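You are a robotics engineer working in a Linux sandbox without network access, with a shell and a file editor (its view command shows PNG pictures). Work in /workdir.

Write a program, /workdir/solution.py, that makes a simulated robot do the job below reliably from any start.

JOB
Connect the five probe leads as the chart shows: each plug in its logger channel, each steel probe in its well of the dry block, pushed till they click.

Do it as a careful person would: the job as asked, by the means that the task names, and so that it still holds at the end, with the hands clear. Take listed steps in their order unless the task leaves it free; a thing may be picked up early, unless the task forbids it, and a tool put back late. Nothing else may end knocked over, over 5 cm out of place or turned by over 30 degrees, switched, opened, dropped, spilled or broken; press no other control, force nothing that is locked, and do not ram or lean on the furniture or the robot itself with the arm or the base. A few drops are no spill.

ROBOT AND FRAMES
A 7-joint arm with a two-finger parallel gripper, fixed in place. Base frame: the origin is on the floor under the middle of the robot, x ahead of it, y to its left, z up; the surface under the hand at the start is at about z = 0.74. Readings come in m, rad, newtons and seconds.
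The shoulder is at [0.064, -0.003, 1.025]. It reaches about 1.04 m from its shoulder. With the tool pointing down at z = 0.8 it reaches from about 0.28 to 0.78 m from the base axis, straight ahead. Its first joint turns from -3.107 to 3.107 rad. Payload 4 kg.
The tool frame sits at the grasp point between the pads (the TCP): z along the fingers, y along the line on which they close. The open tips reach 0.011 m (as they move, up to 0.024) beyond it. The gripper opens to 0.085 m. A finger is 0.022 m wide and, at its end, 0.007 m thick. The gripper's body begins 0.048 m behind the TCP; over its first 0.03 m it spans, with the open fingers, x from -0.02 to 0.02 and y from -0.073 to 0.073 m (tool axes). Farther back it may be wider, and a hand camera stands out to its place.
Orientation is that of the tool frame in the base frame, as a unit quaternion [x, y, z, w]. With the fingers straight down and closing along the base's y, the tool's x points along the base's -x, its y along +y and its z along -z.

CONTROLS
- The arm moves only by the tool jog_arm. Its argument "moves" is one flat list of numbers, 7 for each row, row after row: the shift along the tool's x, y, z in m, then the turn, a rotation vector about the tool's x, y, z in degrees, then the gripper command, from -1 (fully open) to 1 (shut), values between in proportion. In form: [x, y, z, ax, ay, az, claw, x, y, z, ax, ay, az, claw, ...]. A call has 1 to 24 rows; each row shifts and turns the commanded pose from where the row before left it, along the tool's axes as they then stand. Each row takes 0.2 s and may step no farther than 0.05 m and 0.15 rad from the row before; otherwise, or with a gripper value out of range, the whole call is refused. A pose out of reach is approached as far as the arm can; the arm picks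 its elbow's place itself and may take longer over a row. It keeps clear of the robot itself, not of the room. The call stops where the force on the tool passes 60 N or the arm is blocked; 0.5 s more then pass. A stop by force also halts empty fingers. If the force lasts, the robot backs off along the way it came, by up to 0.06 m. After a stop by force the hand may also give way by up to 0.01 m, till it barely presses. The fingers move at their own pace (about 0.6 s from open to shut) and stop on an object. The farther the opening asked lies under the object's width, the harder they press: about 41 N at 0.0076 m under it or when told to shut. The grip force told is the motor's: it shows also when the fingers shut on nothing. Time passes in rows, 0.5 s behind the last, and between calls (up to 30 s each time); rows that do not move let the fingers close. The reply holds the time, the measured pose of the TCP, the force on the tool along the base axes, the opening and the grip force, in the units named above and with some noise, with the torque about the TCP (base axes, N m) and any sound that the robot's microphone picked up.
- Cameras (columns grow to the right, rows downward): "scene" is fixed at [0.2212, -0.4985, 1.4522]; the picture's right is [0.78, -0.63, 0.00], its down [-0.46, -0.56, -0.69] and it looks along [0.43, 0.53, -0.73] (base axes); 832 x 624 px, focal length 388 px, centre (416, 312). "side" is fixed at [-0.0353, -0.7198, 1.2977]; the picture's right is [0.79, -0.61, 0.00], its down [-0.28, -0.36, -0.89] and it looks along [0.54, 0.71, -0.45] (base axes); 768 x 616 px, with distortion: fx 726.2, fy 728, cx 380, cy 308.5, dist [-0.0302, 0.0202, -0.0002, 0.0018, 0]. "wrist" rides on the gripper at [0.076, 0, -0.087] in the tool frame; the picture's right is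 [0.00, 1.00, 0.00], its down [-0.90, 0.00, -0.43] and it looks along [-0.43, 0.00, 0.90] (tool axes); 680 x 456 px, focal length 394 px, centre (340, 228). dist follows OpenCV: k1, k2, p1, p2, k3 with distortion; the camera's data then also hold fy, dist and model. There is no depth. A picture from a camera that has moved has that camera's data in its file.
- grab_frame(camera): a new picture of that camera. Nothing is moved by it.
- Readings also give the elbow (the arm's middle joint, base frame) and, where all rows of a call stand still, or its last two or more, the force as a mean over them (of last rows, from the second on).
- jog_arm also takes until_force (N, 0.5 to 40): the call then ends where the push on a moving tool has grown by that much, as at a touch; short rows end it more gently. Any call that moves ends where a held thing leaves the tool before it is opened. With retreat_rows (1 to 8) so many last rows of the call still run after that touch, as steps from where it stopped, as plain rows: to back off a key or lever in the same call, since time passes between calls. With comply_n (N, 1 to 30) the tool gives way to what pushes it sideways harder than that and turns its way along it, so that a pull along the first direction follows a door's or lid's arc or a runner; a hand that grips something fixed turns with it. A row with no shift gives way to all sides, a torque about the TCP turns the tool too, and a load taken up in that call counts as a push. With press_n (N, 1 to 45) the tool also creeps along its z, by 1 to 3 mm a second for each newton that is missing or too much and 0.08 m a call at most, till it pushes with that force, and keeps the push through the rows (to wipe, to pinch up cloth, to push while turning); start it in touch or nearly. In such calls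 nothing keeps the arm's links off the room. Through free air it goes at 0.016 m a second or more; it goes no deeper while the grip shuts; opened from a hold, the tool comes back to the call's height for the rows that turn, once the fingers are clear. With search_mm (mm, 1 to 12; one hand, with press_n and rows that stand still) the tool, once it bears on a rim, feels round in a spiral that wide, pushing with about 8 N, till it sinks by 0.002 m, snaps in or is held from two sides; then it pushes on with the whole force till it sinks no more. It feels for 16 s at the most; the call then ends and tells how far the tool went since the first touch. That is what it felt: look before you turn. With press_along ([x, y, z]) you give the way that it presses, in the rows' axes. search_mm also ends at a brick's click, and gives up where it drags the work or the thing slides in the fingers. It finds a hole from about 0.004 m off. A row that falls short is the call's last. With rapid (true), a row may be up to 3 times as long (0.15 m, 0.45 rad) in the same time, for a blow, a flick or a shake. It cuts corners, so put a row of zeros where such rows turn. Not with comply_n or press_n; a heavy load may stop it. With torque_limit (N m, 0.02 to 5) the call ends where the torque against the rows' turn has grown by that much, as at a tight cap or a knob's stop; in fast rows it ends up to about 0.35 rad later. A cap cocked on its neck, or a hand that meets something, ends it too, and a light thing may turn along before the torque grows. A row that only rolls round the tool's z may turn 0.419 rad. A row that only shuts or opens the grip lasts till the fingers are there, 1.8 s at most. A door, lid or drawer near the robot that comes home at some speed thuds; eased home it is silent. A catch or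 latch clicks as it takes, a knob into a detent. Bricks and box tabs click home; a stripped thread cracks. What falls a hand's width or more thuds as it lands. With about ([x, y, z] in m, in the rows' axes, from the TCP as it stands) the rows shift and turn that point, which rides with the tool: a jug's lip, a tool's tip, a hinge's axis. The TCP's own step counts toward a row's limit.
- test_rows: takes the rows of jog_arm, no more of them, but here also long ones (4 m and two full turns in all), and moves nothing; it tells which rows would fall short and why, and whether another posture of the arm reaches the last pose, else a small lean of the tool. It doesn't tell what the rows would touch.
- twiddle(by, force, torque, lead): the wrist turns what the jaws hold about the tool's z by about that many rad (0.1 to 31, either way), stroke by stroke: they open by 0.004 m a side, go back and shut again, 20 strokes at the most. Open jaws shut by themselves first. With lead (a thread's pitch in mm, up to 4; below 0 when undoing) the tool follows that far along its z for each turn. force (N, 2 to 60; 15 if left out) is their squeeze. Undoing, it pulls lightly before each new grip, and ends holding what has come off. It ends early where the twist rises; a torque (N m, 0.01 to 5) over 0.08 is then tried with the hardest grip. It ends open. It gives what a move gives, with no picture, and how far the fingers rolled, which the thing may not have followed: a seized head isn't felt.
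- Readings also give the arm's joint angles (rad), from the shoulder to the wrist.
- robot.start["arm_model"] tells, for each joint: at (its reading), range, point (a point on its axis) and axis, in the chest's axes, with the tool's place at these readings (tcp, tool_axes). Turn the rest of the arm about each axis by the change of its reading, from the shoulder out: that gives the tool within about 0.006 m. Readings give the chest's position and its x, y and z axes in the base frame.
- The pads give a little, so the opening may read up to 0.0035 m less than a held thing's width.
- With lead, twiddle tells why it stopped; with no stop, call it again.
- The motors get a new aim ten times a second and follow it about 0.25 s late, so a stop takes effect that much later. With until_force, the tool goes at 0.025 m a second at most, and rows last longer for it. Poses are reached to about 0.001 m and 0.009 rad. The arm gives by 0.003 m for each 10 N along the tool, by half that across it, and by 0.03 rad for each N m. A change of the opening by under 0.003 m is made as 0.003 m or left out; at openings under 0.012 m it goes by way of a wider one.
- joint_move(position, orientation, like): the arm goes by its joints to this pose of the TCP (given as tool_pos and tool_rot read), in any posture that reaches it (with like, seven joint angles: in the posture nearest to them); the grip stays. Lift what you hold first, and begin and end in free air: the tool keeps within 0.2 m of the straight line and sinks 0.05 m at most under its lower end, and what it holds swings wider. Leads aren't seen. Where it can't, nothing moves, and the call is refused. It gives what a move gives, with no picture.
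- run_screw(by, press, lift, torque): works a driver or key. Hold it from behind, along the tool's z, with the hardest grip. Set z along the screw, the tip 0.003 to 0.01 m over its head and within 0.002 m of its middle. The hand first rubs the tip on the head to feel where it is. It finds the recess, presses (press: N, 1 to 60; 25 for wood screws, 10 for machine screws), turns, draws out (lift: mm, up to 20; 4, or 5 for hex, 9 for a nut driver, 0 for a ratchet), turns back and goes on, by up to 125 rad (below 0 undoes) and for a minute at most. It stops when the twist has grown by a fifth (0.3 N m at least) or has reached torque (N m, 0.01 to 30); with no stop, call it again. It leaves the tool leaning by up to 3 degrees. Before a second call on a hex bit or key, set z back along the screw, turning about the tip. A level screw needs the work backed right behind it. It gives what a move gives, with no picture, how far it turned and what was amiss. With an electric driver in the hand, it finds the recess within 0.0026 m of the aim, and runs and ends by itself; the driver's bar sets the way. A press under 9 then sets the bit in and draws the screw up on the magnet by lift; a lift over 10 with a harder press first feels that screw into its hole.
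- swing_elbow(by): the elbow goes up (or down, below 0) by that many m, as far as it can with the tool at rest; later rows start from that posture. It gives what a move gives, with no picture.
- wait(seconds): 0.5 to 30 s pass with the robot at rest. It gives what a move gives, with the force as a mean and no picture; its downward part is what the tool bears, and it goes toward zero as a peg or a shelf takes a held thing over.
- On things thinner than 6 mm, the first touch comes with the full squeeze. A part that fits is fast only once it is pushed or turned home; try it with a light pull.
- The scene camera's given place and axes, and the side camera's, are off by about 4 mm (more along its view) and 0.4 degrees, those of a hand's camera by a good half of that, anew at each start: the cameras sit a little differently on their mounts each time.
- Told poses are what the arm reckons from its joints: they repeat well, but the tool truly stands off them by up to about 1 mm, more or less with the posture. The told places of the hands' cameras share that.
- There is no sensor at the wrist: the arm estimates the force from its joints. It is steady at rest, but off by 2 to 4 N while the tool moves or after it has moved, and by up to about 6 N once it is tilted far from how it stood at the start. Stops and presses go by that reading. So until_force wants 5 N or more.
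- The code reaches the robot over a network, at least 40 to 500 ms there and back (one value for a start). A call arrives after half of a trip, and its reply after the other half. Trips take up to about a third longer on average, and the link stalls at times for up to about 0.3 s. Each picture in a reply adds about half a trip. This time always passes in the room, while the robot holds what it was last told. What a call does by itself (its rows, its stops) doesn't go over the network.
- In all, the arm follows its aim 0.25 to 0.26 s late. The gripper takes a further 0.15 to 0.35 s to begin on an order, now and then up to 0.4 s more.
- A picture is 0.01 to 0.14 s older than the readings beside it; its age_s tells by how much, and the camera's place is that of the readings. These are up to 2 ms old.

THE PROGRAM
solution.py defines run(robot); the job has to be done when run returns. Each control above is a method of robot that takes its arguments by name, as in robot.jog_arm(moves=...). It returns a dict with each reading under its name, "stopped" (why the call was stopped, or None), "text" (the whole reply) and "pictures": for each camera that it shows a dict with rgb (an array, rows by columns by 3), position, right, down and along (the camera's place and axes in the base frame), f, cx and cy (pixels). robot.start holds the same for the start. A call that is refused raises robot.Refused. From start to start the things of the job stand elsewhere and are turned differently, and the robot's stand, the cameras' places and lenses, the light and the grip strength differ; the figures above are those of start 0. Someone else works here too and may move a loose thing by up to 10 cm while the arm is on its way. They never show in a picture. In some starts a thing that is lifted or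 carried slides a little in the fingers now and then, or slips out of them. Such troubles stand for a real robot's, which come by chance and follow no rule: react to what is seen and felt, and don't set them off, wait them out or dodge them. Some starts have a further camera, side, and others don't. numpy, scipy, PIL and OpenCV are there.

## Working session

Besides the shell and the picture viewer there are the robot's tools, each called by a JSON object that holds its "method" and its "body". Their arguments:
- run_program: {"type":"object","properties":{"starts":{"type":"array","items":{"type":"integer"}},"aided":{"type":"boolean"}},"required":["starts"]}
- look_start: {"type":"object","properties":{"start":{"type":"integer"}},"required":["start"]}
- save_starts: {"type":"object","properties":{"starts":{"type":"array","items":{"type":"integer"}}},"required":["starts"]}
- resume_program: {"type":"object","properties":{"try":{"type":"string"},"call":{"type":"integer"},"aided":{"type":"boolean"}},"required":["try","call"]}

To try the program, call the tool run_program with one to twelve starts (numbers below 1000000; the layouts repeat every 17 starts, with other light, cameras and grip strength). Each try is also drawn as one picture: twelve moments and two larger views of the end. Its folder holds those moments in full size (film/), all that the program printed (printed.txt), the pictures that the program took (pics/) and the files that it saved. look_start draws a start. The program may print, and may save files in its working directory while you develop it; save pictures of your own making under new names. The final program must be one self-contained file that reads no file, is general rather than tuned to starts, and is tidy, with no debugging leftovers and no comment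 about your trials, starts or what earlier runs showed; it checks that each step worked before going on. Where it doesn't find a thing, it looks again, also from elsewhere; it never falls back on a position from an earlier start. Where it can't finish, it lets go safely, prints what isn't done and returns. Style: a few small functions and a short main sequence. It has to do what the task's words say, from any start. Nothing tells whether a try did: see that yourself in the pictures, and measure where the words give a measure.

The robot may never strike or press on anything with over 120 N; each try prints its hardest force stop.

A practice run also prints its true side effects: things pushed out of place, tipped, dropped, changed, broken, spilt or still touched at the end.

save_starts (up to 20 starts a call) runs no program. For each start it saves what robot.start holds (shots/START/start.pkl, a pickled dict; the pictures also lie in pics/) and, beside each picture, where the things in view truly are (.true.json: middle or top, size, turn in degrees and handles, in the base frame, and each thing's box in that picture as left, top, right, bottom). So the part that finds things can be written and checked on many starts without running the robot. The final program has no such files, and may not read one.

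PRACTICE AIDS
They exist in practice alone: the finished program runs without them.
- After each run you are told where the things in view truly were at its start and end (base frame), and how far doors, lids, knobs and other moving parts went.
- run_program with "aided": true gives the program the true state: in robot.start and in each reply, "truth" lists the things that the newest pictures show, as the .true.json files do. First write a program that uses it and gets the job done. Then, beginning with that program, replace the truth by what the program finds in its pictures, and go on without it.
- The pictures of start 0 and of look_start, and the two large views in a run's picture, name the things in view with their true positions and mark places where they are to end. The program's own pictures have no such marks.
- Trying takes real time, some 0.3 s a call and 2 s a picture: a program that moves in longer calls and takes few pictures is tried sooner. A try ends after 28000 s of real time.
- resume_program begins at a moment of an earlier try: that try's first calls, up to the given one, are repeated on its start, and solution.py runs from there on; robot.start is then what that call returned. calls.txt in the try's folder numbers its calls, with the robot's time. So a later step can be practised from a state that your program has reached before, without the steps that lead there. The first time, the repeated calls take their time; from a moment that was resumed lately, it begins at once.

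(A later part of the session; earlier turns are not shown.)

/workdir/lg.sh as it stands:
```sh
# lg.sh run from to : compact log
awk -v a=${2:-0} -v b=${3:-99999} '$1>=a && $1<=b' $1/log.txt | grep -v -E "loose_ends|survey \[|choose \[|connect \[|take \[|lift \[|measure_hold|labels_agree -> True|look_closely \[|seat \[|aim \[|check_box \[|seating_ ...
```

View /workdir/v/a.png

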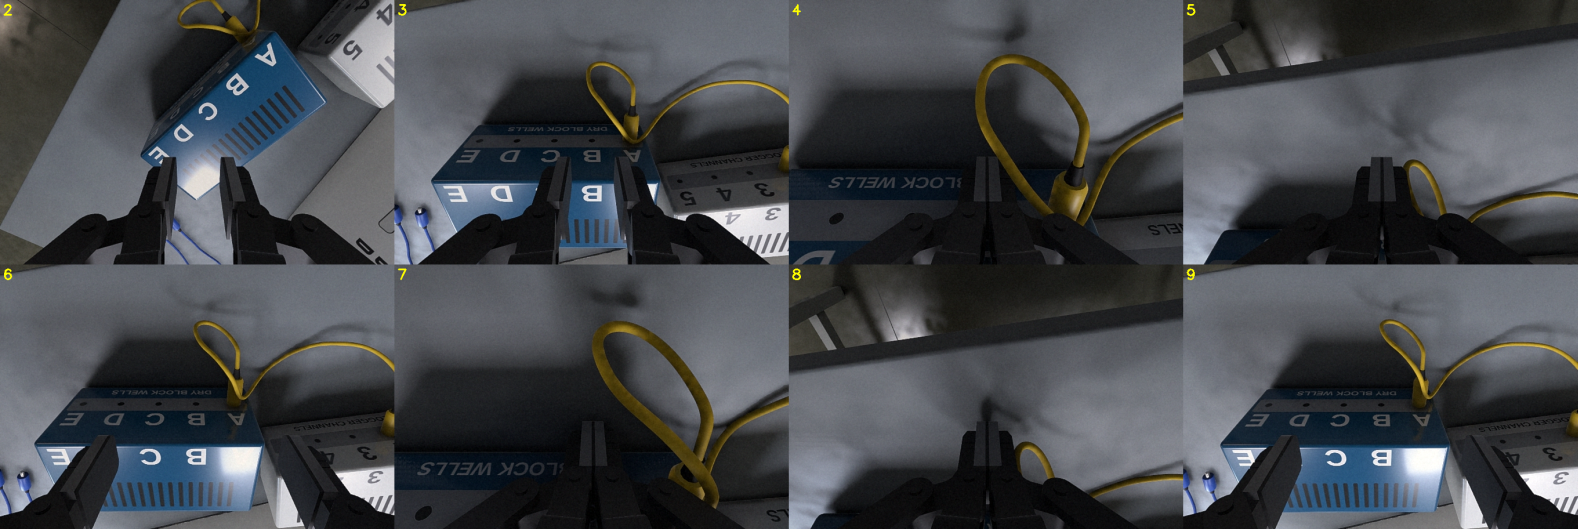

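```bash
cd /workdir; grep -E "left the tool|thud" runs/01[5-8]_start*/log.txt | grep " \. " | sed -E 's/runs.//; s/.log.txt: */ /; s/ +/ /g; s/; the commanded.*//' | cut -c1-170 | grep -v start3; W=170 bash lg.sh runs/018_start6 340 470 | grep -E "choose ->|carry|!!|set_down|landing|OPT|jog_arm" | head -30
```

```text
016_start4 159 304.2 . jog_arm [0.4087, -0.0355, 0.9172] [0.7, 0.1, 0.6] ['heard: thud']
018_start13 88 204.8 . jog_arm [0.381, -0.4929, 0.8833] [0.5, -0.1, 0.7] ['stopped in row 4: the held thing left the tool
018_start16 330 675.7 . jog_arm [0.1406, 0.4941, 1.3595] [-1.1, -1.5, 0.6] ['heard: thud, thud']
018_start6 321 570.6 . [-46. 0.1 0.1] F [ 0.7 -0.6 1.4] M [ 0. 0.26 -0.09] op 0.0143 {'until_force': 9} ['heard: thud']
018_start6 605 1040.2 . jog_arm [0.4453, 0.12, 0.8899] [0.1, 0.6, 1.0] ['stopped in row 4: the held thing left the tool
 360 624.2 OPT white []
 372 641.4 OPT blue [(11.4, 0, 2827), (11.3, 0, 2004)]
 372 641.4 OPT white [(10.9, 0, 382)]
 389 665.0 OPT blue [(13.4, 0, 6112), (13.7, 0, 3653)]
 389 665.0 OPT white [(11.1, 0, 382)]
 389 665.0 choose -> [G(E(white [ 0.8681 -0.2794] y3.15 q382) P([ 0.8675 -0.2794 0.7674] y-6.28 t0.48 r0.00) direct=False c12.86) [0.5397 0.0895 0.782 ]]
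 393 679.1 !! look_closely an end of the white lead cannot be taken where it was seen
 393 679.1 !! take an end of the white lead cannot be taken where it was seen
 393 679.1 !! connect an end of the white lead cannot be taken where it was seen
 413 711.0 OPT blue [(11.0, 0, 2849), (11.2, 0, 2104)]
 413 711.0 OPT white [(13.3, 0, 332)]
 430 734.0 OPT blue [(13.4, 0, 5509), (13.8, 0, 3352)]
 430 734.0 OPT white [(13.8, 0, 332)]
 430 734.0 choose -> [G(E(blue [0.805 0.0011] y3.57 q5510) P([0.8071 0.002 0.7663] y-5.86 t0.14 r0.00) direct=False c3.09) [0.7883 0.0373 0.747 ]]
 439 752.0 set_down [ G(E(blue [0.8044 0.0006] y3.57 q3105) P([0.806 0.0026 0.7657] y-5.85 t0.14 r0.00) direct=False c3.16) [0.7883 0.0373 0.747 ]]
 439 752.0 carry_tethered [ [0.7883 0.0373 0.747 ] P([ 0.636 -0.0673 0.9077] y-5.68 t0.14 r0.00)]
 442 763.9 set_down -> [ 0.636 -0.0673 0.74 ]
 445 769.5 OPT blue [(2.6, 1, 1389), (2.2, 1, 759)]
 445 769.5 choose -> [G(E(blue [0.708 0.092] y2.31 q759) P([0.7132 0.0863 0.7663] y-3.97 t0.14 r0.00) direct=True c0.00) [ 0.6337 -0.0687 0.747 ]]
 463 796.3 landing_spot -> [ 0.636 -0.0673 0.74 ]
 463 796.3 carry_hanging [ H(blue probe [-0.0205 0. 0.0227] t0.138) [ 0.6337 -0.0687 0.747 ] [ 0.636 -0.0673 0.74 ]]
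```

```bash
cd /workdir && ls && wc -l src/*.py
```

```text
S.py
_s.py
build.py
cal.pkl
collect.py
data.py
dbg.py
ed.py
endm.py
exp
geo.py
kind.pkl
last.sh
lg.sh
lib0.py
mkres.py
mont.py
mounts.pkl
ov.py
pics
pm.py
pv.py
runs
shots
sol018.py
solution.py
src
start0
t_box.py
t_cal.py
t_chart.py
t_chart2.py
t_col.py
t_cov.py
t_cov2.py
t_crop.py
t_depth.py
t_end.py
t_hold.py
t_kind.py
t_kind2.py
t_kind3.py
t_kind4.py
t_kind5.py
t_miss.py
t_pin.py
t_push.py
t_push2.py
t_roll.py
t_sym.py
t_top.py
t_x.py
v
x1.py
x2.py
x3.py
xlib.py
   99 src/a_base.py
   27 src/a_hand.py
  110 src/b_view.py
  147 src/c_boxes.py
   75 src/d_ends.py
   74 src/e_chart.py
  159 src/f_arm.py
  153 src/g_bench.py
   60 src/g_hold.py
  110 src/h_grasp.py
   70 src/i_carry.py
  144 src/j_seat.py
   89 src/k_main.py
 1317 total
```

```bash
cd /workdir && cat src/a_base.py src/a_hand.py src/f_arm.py
```

```text
"""Connects five probe leads: each plug to its logger channel, each probe to its dry block well.

The hand camera finds the two boxes and the lead ends. An end is gripped by its barrel from above, with the
camera on the cable side, so that pin and socket can both be seen between the fingers.
Lengths are in metres and angles in radians.
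"""
from contextlib import suppress
from dataclasses import dataclass, replace
from functools import cache
from itertools import combinations, permutations, product

import cv2
import numpy as np
from scipy.ndimage import map_coordinates
from scipy.optimize import least_squares, minimize
from scipy.spatial.transform import Rotation

TABLE = 0.74
UP = np.array([0.0, 0.0, 1.0])
COLOURS = ("red", "yellow", "green", "blue", "white")
OTHER = {"plug": "probe", "probe": "plug"}

BARREL_LENGTH, BARREL_RADIUS, BOOT_LENGTH, PIN_RADIUS = 0.030, 0.007, 0.010, 0.003
PIN_LENGTH = {"plug": 0.010, "probe": 0.040}
RIMS = ((-0.0407, 0.00175), (-0.0306, 0.0035), (-0.0005, 0.007))

LABELS = {"plug": "12345", "probe": "ABCDE"}
BOX_WIDTH, BOX_DEPTH = 0.2, 0.1
BOX_HEIGHT = {"plug": 0.087, "probe": 0.102}
SOCKET_Z, SOCKET_PITCH, SOCKET_RADIUS = TABLE + 0.042, 0.04, 0.0032

CHART_WIDTH, CHART_HEIGHT, CHART_FOOT, CHART_SLOPE = 0.42, 0.30, 0.006, np.radians(60)
CHART_ROWS, CHART_COLUMN, BAR_LENGTH = 0.222 - 0.03 * np.arange(5), 0.137, 0.193

CLEAR_HEIGHT, HANG_HEIGHT = TABLE + 0.31, TABLE + 0.62
HANG_OFFSET = 0.06
GRIP_BEHIND, GRIP_TILT, GRIP_OPENING = 0.02, 0.14, 0.024

FINGERS_MIDDLE = np.array([0.011, 0.0, -0.008])
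CAMERA_PLACE = np.array([0.0755, 0.0, -0.0868])
CAMERA_AXES = np.array([[0.0, 1.0, 0.0], [-0.90283, 0.0, -0.43], [-0.43, 0.0, 0.90283]])


# ---------------------------------------------------------------- geometry

def unit(v):
    return v / np.linalg.norm(v, axis=-1, keepdims=True)


def heading(yaw, pitch=0.0):
    return np.array([np.cos(yaw) * np.cos(pitch), np.sin(yaw) * np.cos(pitch), np.sin(pitch)])


def left_of(yaw):
    return heading(yaw + np.pi / 2)


def yaw_of(v):
    return np.arctan2(v[1], v[0])


def nearest_turn(angle, to):
    return to + (angle - to + np.pi) % (2 * np.pi) - np.pi


def at_height(point, z):
    return np.concatenate([np.asarray(point)[..., :2], np.full(np.shape(point)[:-1] + (1,), z)], axis=-1)


def flat_distance(a, b):
    return np.linalg.norm((np.asarray(a) - b)[..., :2], axis=-1)


def sample(image, uv):
    return map_coordinates(image, [uv[..., 1], uv[..., 0]], order=1, mode="nearest")


def blur(image, sigma):
    return cv2.GaussianBlur(image, (0, 0), sigma)


def ramp(x, low, high):
    return np.clip((x - low) / (high - low), 0, 1)


def peak(values):
    """The index of the maximum, with its fraction."""
    top = np.clip(values.argmax(), 1, len(values) - 2)
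    before, middle, after = values[top - 1:top + 2]
    return top + np.clip((before - after) / min(2 * (before - 2 * middle + after), -1e-9), -1, 1)


def climb(score, start, steps):
    """The nearby maximum of score, and the score there."""
    start, steps = np.asarray(start, float), np.asarray(steps, float)
    simplex = np.vstack([np.zeros(len(steps)), np.eye(len(steps))])
    best = minimize(lambda u: -score(start + u * steps), simplex[0], method="Nelder-Mead",
                    options={"initial_simplex": simplex, "xatol": 0.02, "fatol": 1e-4})
    return start + best.x * steps, -best.fun
# ---------------------------------------------------------------- the hand's shape

def finger_reach(opening):
    return np.interp(opening, [0.026, 0.055, 0.085], [0.024, 0.020, 0.011])


def hand_parts(opening):
    """The hand as convex parts in the tool frame, each given by two level rectangles (x0, x1, y0, y1, z)."""
    gap, tip, knuckle = opening / 2, finger_reach(opening), np.interp(opening, [0.024, 0.085], [0.065, 0.074])
    finger = [[(-0.011, 0.011, gap, gap + 0.007, tip), (-0.012, 0.012, gap, gap + 0.014, tip - 0.039)],
              [(-0.02, 0.02, gap + 0.002, gap + 0.014, tip - 0.039), (-0.02, 0.02, 0.005, 0.02, -0.08)],
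              [(-0.014, 0.014, gap + 0.003, gap + 0.029, tip - 0.044), (-0.014, 0.014, 0.02, knuckle, -0.065)],
              [(-0.02, 0.02, 0.02, knuckle, -0.065), (-0.038, 0.038, 0, 0.05, -0.095)]]
    body = [[(-0.038, 0.038, -0.038, 0.038, -0.095), (-0.048, 0.048, -0.048, 0.048, -0.3)],
            [(-0.057, -0.035, -0.017, 0.017, z) for z in (-0.082, -0.115)],
            [(0.063, 0.098, -0.017, 0.017, z) for z in (-0.082, -0.118)],
            [(0.035, 0.08, -0.045, 0.045, z) for z in (-0.135, -0.165)]]
    parts = np.array([[[(x, y, r[4]) for x, y in ((r[0], r[2]), (r[1], r[2]), (r[1], r[3]), (r[0], r[3]))] for r in part]
                      for part in finger + finger + body])
    parts[:len(finger), ..., 1] *= -1
    return parts


def hand_points(opening):
    """Points along the edges of the hand's parts, in the tool frame."""
    rings = np.linspace(*hand_parts(opening).swapaxes(0, 1), 6)
    return np.linspace(rings, np.roll(rings, 1, axis=2), 3, endpoint=False).reshape(-1, 3)
# ---------------------------------------------------------------- the arm

@dataclass
class Pose:
    """The tool: its -x points along yaw, tilt leans the fingers that way and roll turns them about that line."""
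    place: np.ndarray
    yaw: float
    tilt: float = 0.0
    roll: float = 0.0

    @staticmethod
    def of(place, axes, near):
        yaw, roll, lean_back = Rotation.from_matrix(axes * [-1, 1, -1]).as_euler("ZXY")
        return Pose(place, nearest_turn(yaw, near), -lean_back, roll)

    @property
    def axes(self):
        return Rotation.from_euler("ZXY", [self.yaw, self.roll, -self.tilt]).as_matrix() * [-1, 1, -1]

    def shifted(self, by):
        return replace(self, place=self.place + by)

    def at_height(self, z):
        return replace(self, place=at_height(self.place, z))

    def from_tool(self, points):
        return self.place + points @ self.axes.T


class Mishap(Exception):
    """A step did not work."""


class Arm:
    """The robot's controls in terms of poses. Yaw is counted on through full turns, as the last joint is."""
    UPPER_ARM, FOREARM, WRIST_TO_TOOL = 0.4208, 0.3143, 0.3095

    def __init__(self, robot):
        self.robot, self.reading, self.claw, self.snaps = robot, robot.start, -1.0, 0
        self.shoulder = robot.start["chest position"] + at_height(robot.start["arm_model"]["point"][0], 0)

    @property
    def pose(self):
        place, axes = np.array(self.reading["tool_pos"]), Rotation.from_quat(self.reading["tool_rot"]).as_matrix()
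        return Pose.of(place, axes, self.azimuth(place) + self.reading["joint angles"][6] - np.pi)

    @property
    def force(self):
        return np.array(self.reading["wrist_force"])

    @property
    def opening(self):
        return self.reading["opening"]

    def azimuth(self, place):
        return yaw_of(place - self.shoulder)

    def polar(self, radius, azimuth, z):
        return at_height(self.shoulder + radius * heading(azimuth), z)

    def reaches(self, pose):
        """Whether the wrist is within reach, and its bend within range, with the elbow up."""
        fingers = pose.axes[:, 2]
        wrist = pose.place - self.WRIST_TO_TOOL * fingers - self.shoulder
        span = np.linalg.norm(wrist)
        if not 0.255 < span < 0.722:
            return False
        elbow = np.arccos((span ** 2 + self.FOREARM ** 2 - self.UPPER_ARM ** 2) / (2 * span * self.FOREARM))
        return heading(yaw_of(wrist), np.arcsin(wrist[2] / span) - elbow) @ fingers > np.cos(1.85)

    def leaned(self, pose):
        """The pose, with the fingers leaning away from the shoulder as little as brings it within reach."""
        for lean in np.arange(0, 1.1, 0.02):
            axes = Rotation.from_rotvec(-lean * left_of(self.azimuth(pose.place))).as_matrix() @ pose.axes
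            if self.reaches(Pose.of(pose.place, axes, pose.yaw)):
                return Pose.of(pose.place, axes, pose.yaw)
        return pose

    def wound(self, pose, near=None):
        """The pose with the count of turns that suits the last joint, and if that allows, is close to near."""
        def cost(yaw):
            last_joint = yaw - self.azimuth(pose.place) + np.pi
            return 8 * max(abs(last_joint) - 2.9, 0) + 0.4 * abs(yaw - (self.pose.yaw if near is None else near))

        return replace(pose, yaw=min(pose.yaw + 2 * np.pi * np.arange(-3, 4), key=cost))

    def eased(self, yaw, place):
        """The yaw closest to this one and to the present one that leaves the last joint well inside its range."""
        return np.clip(nearest_turn(yaw, self.pose.yaw), self.azimuth(place) - 2 * np.pi + 0.4, self.azimuth(place) - 0.4)

    def between(self, start, goal, step, swing=False):
        """Poses a row apart from start to goal: along a straight line, or swinging round the shoulder."""
        ends = np.array([[*p.place, p.yaw, p.tilt, p.roll, flat_distance(p.place, self.shoulder), self.azimuth(p.place)]
                         for p in (start, goal)])
        change = ends[1] - ends[0]
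        length = np.linalg.norm([change[2], change[6], change[7] * ends[:, 6].max()] if swing else change[:3])
        count = int(max(length / step, np.abs(change[3:6]).sum() / 0.14)) + 1
        return [Pose(self.polar(v[6], v[7], v[2]) if swing else v[:3], *v[3:6])
                for v in np.linspace(*ends, count + 1)[1:]]

    def jog(self, rows, **options):
        """Runs the rows; False if they were stopped."""
        for first in range(0, len(rows), 24):
            moves = [value for row in rows[first:first + 24] for value in (*map(float, row), self.claw)]
            self.reading = self.robot.jog_arm(moves=moves, **options)
            self.snaps += "snap" in str(self.reading.get("heard"))
            if self.reading["stopped"]:
                return False
        return True

    def go(self, *goals, step=0.045, **options):
        """Goes straight through the goals; False if it was stopped."""
        poses = [self.pose]
        for goal in goals:
            poses += self.between(poses[-1], goal, step)
        return self.jog([[*(b.place - a.place) @ a.axes, *Rotation.from_matrix(a.axes.T @ b.axes).as_rotvec(degrees=True)]
                         for a, b in zip(poses, poses[1:])], **options)

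    def fly(self, *goals, step=0.04, swing=False):
        """Goes through free air, leaning where the reach asks for it."""
        poses = [self.pose]
        for goal in goals:
            poses += self.between(poses[-1], goal, step, swing)
        if not self.go(*map(self.leaned, poses[1:])):
            raise Mishap(f"the arm was stopped on its way ({self.reading['stopped']})")

    def travel(self, goal):
        """With an empty hand: goes up over everything on the table, round to the goal and down to it."""
        height = max(goal.place[2], CLEAR_HEIGHT)
        if abs(self.reading["joint angles"][0] - self.azimuth(self.pose.place)) > 1.5:
            self.take_stance()
        if self.pose.place[2] < CLEAR_HEIGHT - 0.01:
            self.fly(self.pose.at_height(CLEAR_HEIGHT))
        self.fly(goal.at_height(height), goal, swing=True)

    def take_stance(self):
        """Brings the arm into the posture that all later moves start from: elbow up, hand high."""
        self.fly(self.pose.at_height(max(self.pose.place[2], TABLE + 0.38)))
        for azimuth in np.clip(self.azimuth(self.pose.place), -0.6, 1.1) + np.array([0, -0.4, 0.4, -0.8]):
            pose = Pose(self.polar(0.38, azimuth, TABLE + 0.38), azimuth - 0.5)
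            with suppress(self.robot.Refused):
                self.reading = self.robot.joint_move(position=pose.place.tolist(), like=[azimuth, 0.2, 0, 1.6, 0, 1.3, 2.6],
                                                     orientation=Rotation.from_matrix(pose.axes).as_quat().tolist())
                return

    def settle(self, goal):
        """Corrects the last small miss of the goal."""
        for _ in range(3):
            if np.abs(self.pose.place - goal.place).max() > 0.0005:
                self.go(goal)
        if np.abs(self.pose.place - goal.place).max() > 0.002 or np.abs(self.pose.axes - goal.axes).max() > 0.03:
            raise Mishap("the arm fell short of its goal")

    def open_to(self, width):
        self.claw = 1 - 2 * float(width) / 0.085
        self.jog([np.zeros(6)])

    def view(self, lens):
        return View(self.robot.grab_frame(camera="wrist")["pictures"]["wrist"], lens, self.opening)
```

```bash
cd /workdir && cat src/i_carry.py src/j_seat.py src/k_main.py
```

```text
# ---------------------------------------------------------------- carrying

def free_spots(arm, bench, colour):
    """Places on the table in front of the boxes, and for each how bad it is for an end of that lead to lie there."""
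    def taken_up(view):
        return np.maximum(view.clutter(colour), 0.3 * (1 - view.table_likeness()) * (1 - view.mask(colour)))

    points = grid(bench.at(0, -0.05), left_of(bench.facing), heading(bench.facing), 0.56, 0.2, 0.002)
    others = blur(np.nan_to_num(top_view(bench, bench.views, taken_up, points), nan=0.1), 14)[::5, ::5]
    points = points[::5, ::5]
    radius = flat_distance(points, arm.shoulder)
    behind = np.max([(points - box.middle) @ heading(box.yaw) for box in bench.boxes.values()], axis=0)
    too_far = [0.08 - bench.inside_edge(points), 0.1 - bench.clearance(points + 0.05 * UP), (behind + 0.02) / 4,
               (radius - 0.58) / 2, (0.3 - radius) / 2, bench.aside(points) - 0.44]
    return points.reshape(-1, 3), (25 * others + 40 * np.maximum(too_far, 0).sum(axis=0)).ravel()


def landing_spot(arm, bench, hold, free_end):
    """Where to lay the free end: clear of other things, and well within the cable's length of the socket."""
    points, cost = free_spots(arm, bench, hold.colour)
    span = flat_distance(points, bench.socket(hold.colour, hold.kind))
    return points[np.argmin(cost + 60 * np.maximum(span - 0.32, 0) + 10 * np.maximum(0.22 - span, 0)
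                            + flat_distance(points, free_end))]


def aiming_pose(arm, bench, hold):
    """Above and in front of the socket, from where the camera sees it beside the held end's cable."""
    box, index = bench.boxes[hold.kind], bench.wiring[hold.colour, hold.kind]
    socket = box.socket(index + (0.5 if index < 2 else -0.5))
    tip = socket + (PIN_LENGTH[hold.kind] - 0.04) * heading(box.yaw) + 0.115 * UP
    return arm.wound(hold.pose_for(tip, box.yaw, GRIP_TILT))


def carry_hanging(arm, bench, hold, free_end, spot):
    """Lifts the whole lead off the table, and lays its free end down at the spot on the way to the socket."""
    def over(point, yaw):
        yaw = np.clip(yaw, arm.azimuth(point) - 2 * np.pi + 0.5, arm.azimuth(point) - 0.5)
        return Pose(at_height(point + HANG_OFFSET * heading(yaw), HANG_HEIGHT), yaw, hold.tilt)

    goal = aiming_pose(arm, bench, hold)
    arm.fly(arm.pose.at_height(TABLE + 0.2), over(free_end, arm.pose.yaw), step=0.03)
    check_held(arm)
    arm.fly(over(spot, goal.yaw), step=0.015, swing=True)
    check_held(arm)
    arm.fly(over(spot, goal.yaw).shifted(-0.15 * UP), step=0.015)
    check_held(arm)
    arm.fly(goal, step=0.025)


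def carry_tethered(arm, anchor, goal):
    """Goes to the goal in an arch over the lead's other end, which keeps the cable slack and off the other leads."""
    def raised(pose):
        rise = np.sqrt(max(0.3 ** 2 - flat_distance(pose.place, anchor) ** 2, 0))
        return pose.at_height(max(anchor[2] + min(rise, 0.22), goal.place[2]))

    arm.fly(*map(raised, [arm.pose, *arm.between(arm.pose, goal, 0.025)]), goal, step=0.03)


def set_down(arm, bench, grasp, other_end):
    """Lays the held end at a free place, pointing away from the lead's other end; returns that place."""
    points, cost = free_spots(arm, bench, grasp.end.colour)
    span = flat_distance(points, other_end)
    spot = points[np.argmin(cost + flat_distance(points, arm.pose.place) + 60 * np.maximum(span - 0.34, 0)
                            + 20 * np.maximum(0.15 - span, 0))]
    yaw = yaw_of(spot - other_end) + grasp.pose.yaw - grasp.end.yaw
    goal = arm.wound(replace(grasp.pose, place=at_height(spot, grasp.pose.place[2] + 0.002), yaw=yaw))
    carry_tethered(arm, other_end, goal.shifted(0.14 * UP))
    arm.go(goal, step=0.01, until_force=8)
    arm.open_to(GRIP_OPENING)
    return spot
# ---------------------------------------------------------------- pushing an end home

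def aim(arm, bench, hold):
    """The socket's place as the camera sees it from the aiming pose."""
    box, index = bench.boxes[hold.kind], bench.wiring[hold.colour, hold.kind]
    filled = [bench.wiring[key] for key in bench.seated if key[1] == hold.kind]
    start, views = arm.pose, []
    for side in (0, 0.01, -0.01):
        if side:
            arm.fly(start.shifted(side * left_of(box.yaw) - 0.015 * heading(box.yaw)))
        views.append(arm.view(bench.lens))
        seen = [sighting for sighting in sightings(views, box, 0.004) if sighting[1] not in filled]
        if labels_agree(views[-1], box) and (len(seen) > 1 or index in [number for _, number, _ in seen]):
            return box.socket(index) + np.median([view.on_level(pixel, SOCKET_Z) - box.socket(number)
                                                  for view, number, pixel in seen], axis=0)
    raise Mishap(f"the socket for the {hold.colour} {hold.kind} does not show where it was")


def home_pose(arm, bench, hold, socket):
    """The tool's pose at which the held end is home, the hand leaning as little as keeps it off both boxes."""
    box, neighbour, hand = bench.boxes[hold.kind], bench.boxes[OTHER[hold.kind]], hand_points(GRIP_OPENING)
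    tip, yaw = socket + PIN_LENGTH[hold.kind] * heading(box.yaw), nearest_turn(box.yaw, arm.pose.yaw)
    for tilt in hold.tilt + np.arange(0, 0.061, 0.01):
        poses = [hold.pose_for(tip, yaw, tilt, roll) for roll in np.linspace(-0.5, 0.5, 21)]
        home = max(poses, key=lambda pose: min(neighbour.distance(pose.from_tool(hand)).min(), 0.012) - 0.005 * abs(pose.roll))
        if tilt < 0.55 and box.distance(home.from_tool(hand)).min() > 0.0005:
            return home
    raise Mishap(f"the {hold.colour} {hold.kind} has slid too far in the fingers")


def line_up(arm, bench, hold, socket):
    """From in front of the socket: the home pose for the socket and for the end as the camera now sees them."""
    yaw, view = bench.boxes[hold.kind].yaw, arm.view(bench.lens)
    pixel = find_hole(view, socket, yaw, 0.0025)
    if pixel is not None:
        socket = view.place + view.ray(pixel) * ((socket - view.place) @ heading(yaw)) / (view.ray(pixel) @ heading(yaw))
    return home_pose(arm, bench, measure_hold(view, hold), socket)


def depth_short(arm, home):
    return (home.place - arm.pose.place) @ heading(home.yaw)


def enter(arm, home, length):
    """Brings the pin gently into the socket; False if something stops it before its tip is in."""
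    way, inside = heading(home.yaw), min(length / 2, 0.011)
    if not arm.go(home.shifted(-(length + 0.006) * way), step=0.005, until_force=9):
        return False
    arm.settle(home.shifted(-(length + 0.005) * way))
    return arm.go(home.shifted((inside - length) * way), step=0.002, until_force=6) or length - depth_short(arm, home) > inside - 0.003


def shove(arm, home, length, at_rest):
    """A step along the socket that also gives way to any force across it and keeps the tool straight, lest the pin bind."""
    way, axes, force = heading(home.yaw), arm.pose.axes, arm.force - at_rest
    shift = length * way + 0.0003 * (force - (force @ way) * way)
    arm.jog([[*shift @ axes, *0.6 * Rotation.from_matrix(axes.T @ home.axes).as_rotvec(degrees=True)], np.zeros(6)])


def push_home(arm, home):
    """Pushes on till the catch is heard, then lets the push off. False if it stays silent."""
    way, snaps, at_rest = heading(home.yaw), arm.snaps, arm.force
    for _ in range(25):
        if arm.snaps > snaps or depth_short(arm, home) < -0.007 or -arm.force @ way > 50:
            break
        shove(arm, home, 0.004, at_rest)
    for _ in range(2):
        shove(arm, home, (arm.force - at_rest) @ way / 2500, at_rest)
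    return arm.snaps > snaps


def draw_out(arm, home, length):
    """Draws the pin back out of the socket, unless that takes a pull that would move the box."""
    way, at_rest = heading(home.yaw), arm.force
    for _ in range(25):
        if depth_short(arm, home) > length + 0.003:
            return True
        if arm.force @ way > 22:
            break
        shove(arm, home, -0.004, at_rest)
    shove(arm, home, (arm.force - at_rest) @ way / 2500, at_rest)
    return False


def let_go(arm):
    """Opens the fingers on a seated end and draws them off it."""
    arm.open_to(GRIP_OPENING)
    back = arm.pose.shifted(-0.003 * heading(arm.pose.yaw))
    clear = back.shifted(-0.025 * back.axes[:, 2] - 0.002 * heading(back.yaw))
    arm.fly(back, clear, clear.shifted(0.08 * UP - 0.004 * heading(back.yaw)), step=0.025)


def seat(arm, bench, hold):
    """From the aiming pose: pushes the held end into its socket and lets go."""
    check_held(arm)
    socket, length = aim(arm, bench, hold), PIN_LENGTH[hold.kind]
    home = home_pose(arm, bench, hold, socket)
    ready = home.shifted(-(length + 0.014) * heading(home.yaw))
    arm.fly(ready.at_height(arm.pose.place[2]), ready.shifted(0.075 * UP))
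    if not arm.go(ready, step=0.01, until_force=9):
        raise Mishap("something is in the way in front of the socket")
    for left, up in ((0, 0), (0, -2), (0, 2), (1.5, 0), (-1.5, 0), (0, -4), (0, 4)):
        check_held(arm)
        home = line_up(arm, bench, hold, socket).shifted((left * left_of(home.yaw) + up * UP) / 1000)
        entered = enter(arm, home, length)
        if entered and push_home(arm, home):
            return let_go(arm)
        arm.go(home.shifted(-(length + 0.006) * heading(home.yaw)), ready, step=0.004)
        if entered:
            break
    raise Mishap(f"the {hold.colour} {hold.kind} did not click into its socket")


def seating_gap(bench, view, colour, kind):
    """How far the barrel stands off its socket; None if no barrel shows there."""
    yaw, mask = bench.boxes[kind].yaw, blur(barrel_mask(view, colour), 1.2)
    contrast, gap = max((outline_contrast(view, mask, bench.socket(colour, kind) - (gap + BARREL_LENGTH / 2) * heading(yaw), yaw), gap)
                        for gap in np.arange(-0.003, PIN_LENGTH[kind], 0.0005))
    return gap if contrast > 0.35 else None


def press_again(arm, bench, colour, kind, gap):
    """Takes an end that stands off its socket by the gap and pushes it home."""
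    grip = Pose(np.zeros(3), 0, GRIP_TILT)
    hold = Hold(colour, kind, np.array([0, 0, 0.02]) + GRIP_BEHIND * heading(0) @ grip.axes, GRIP_TILT)
    home = arm.wound(home_pose(arm, bench, hold, bench.socket(colour, kind)))
    grip = home.shifted(-gap * heading(home.yaw))
    arm.open_to(GRIP_OPENING)
    arm.travel(grip.shifted(-0.1 * grip.axes[:, 2]))
    if arm.go(grip, step=0.01, until_force=7):
        arm.open_to(0)
        push_home(arm, home)
    let_go(arm)


def inspect(arm, bench, kind):
    """Looks at the ends seated in a box. One that stands off is pushed again; one that has come out is struck off."""
    view = check_box(arm, bench, kind)
    for colour in [colour for colour in COLOURS if (colour, kind) in bench.seated]:
        gap = seating_gap(bench, view, colour, kind)
        if gap is not None and gap > 0.005:
            press_again(arm, bench, colour, kind, gap)
        elif gap is None and find_hole(view, bench.socket(colour, kind), bench.boxes[kind].yaw, 0.002) is not None:
            bench.seated.remove((colour, kind))
# ---------------------------------------------------------------- the job

def options(arm, bench, views, colour):
    """(cost, grasp, place of the lead's other end) for each loose end of the lead that the views show.

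    A lead that is begun comes first, then those that no other lies on, from the middle of the table outward.
    """
    seated = [bench.socket(colour, kind) for kind in OTHER if (colour, kind) in bench.seated]
    ends, found = loose_ends(bench, colour, views)[:3], []
    lead_cost = -10 if seated else min(covering(bench, views, colour) / 3, 8) + 3 * (len(ends) < 2)
    for rank, end in enumerate(ends):
        grasp = plan_grasp(arm, bench, views, end)
        other_end = (seated + [other.middle for other in ends if other is not end] + [end.middle])[0]
        doubt = 8 * (rank >= 2 - len(seated)) + 8 * ramp(end.quality, 600, 200)
        if grasp:
            found.append((lead_cost + doubt + grasp.cost + 6 * bench.aside(end.middle), grasp, other_end))
    return found


def choose(arm, bench, laid, failures):
    """The grasp to make next and the place of that lead's other end. A lead that was just laid down comes first."""
    if laid:
        found = options(arm, bench, [look_at(arm, bench, laid[1], TABLE + 0.27)], laid[0])
        if found and min(cost for cost, _, _ in found) < 6:
            return min(found, key=lambda option: option[0])[1:]
    counts = {colour: sum((colour, kind) in bench.seated for kind in OTHER) for colour in COLOURS}
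    for wider in (False, True):
        survey(arm, bench, wider)
        found = [option for c in COLOURS if counts[c] < 2 for option in options(arm, bench, bench.views, c)]
        if found and {c for c in COLOURS if counts[c] == 1} <= {grasp.end.colour for cost, grasp, _ in found if cost < 0}:
            break
    if not found:
        raise Mishap("no further end could be found and taken")
    return min(found, key=lambda option: option[0] + 3 * failures[option[1].end.colour])[1:]


def connect(arm, bench, grasp, other_end):
    """Takes an end and seats it, or lays it where it can be taken better. Returns where a loose end was laid, if one was."""
    grasp = take(arm, bench, grasp)
    try:
        hold = lift(arm, bench, grasp)
        if not grasp.direct:
            return hold.colour, set_down(arm, bench, grasp, other_end)
        first = (hold.colour, OTHER[hold.kind]) not in bench.seated
        if first:
            free_end, other_end = other_end, landing_spot(arm, bench, hold, other_end)
            carry_hanging(arm, bench, hold, free_end, other_end)
        else:
            carry_tethered(arm, other_end, aiming_pose(arm, bench, hold))
        seat(arm, bench, hold)
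    except Mishap:
        if 0.002 < arm.opening < 0.02:
            set_down(arm, bench, grasp, other_end)
        raise
    bench.seated.add((hold.colour, hold.kind))
    for kind in OTHER if len(bench.seated) == len(bench.wiring) else [hold.kind]:
        inspect(arm, bench, kind)
    return (hold.colour, other_end) if first else None


def connect_all(arm, bench):
    failures, laid = dict.fromkeys(COLOURS, 0), None
    for _ in range(40):
        if len(bench.seated) == len(bench.wiring) or sum(failures.values()) > 7:
            return
        grasp, other_end = choose(arm, bench, laid, failures)
        try:
            laid = connect(arm, bench, grasp, other_end)
        except Mishap as mishap:
            print(f"Trying again: {mishap}.")
            failures[grasp.end.colour] += 1
            laid = None
            arm.open_to(GRIP_OPENING)
            for kind in OTHER:
                inspect(arm, bench, kind)


def run(robot):
    arm, bench = Arm(robot), Bench()
    try:
        arm.take_stance()
        find_boxes(arm, bench)
        study_chart(arm, bench)
        connect_all(arm, bench)
    except (Mishap, robot.Refused) as mishap:
        print(f"Stopped: {mishap}.")
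    arm.go(arm.pose.at_height(CLEAR_HEIGHT))
    left = [f"{colour} {kind}" for colour in COLOURS for kind in OTHER if (colour, kind) not in bench.seated]
    print(f"Not connected: {', '.join(left)}." if left else "All five leads are connected.")
```

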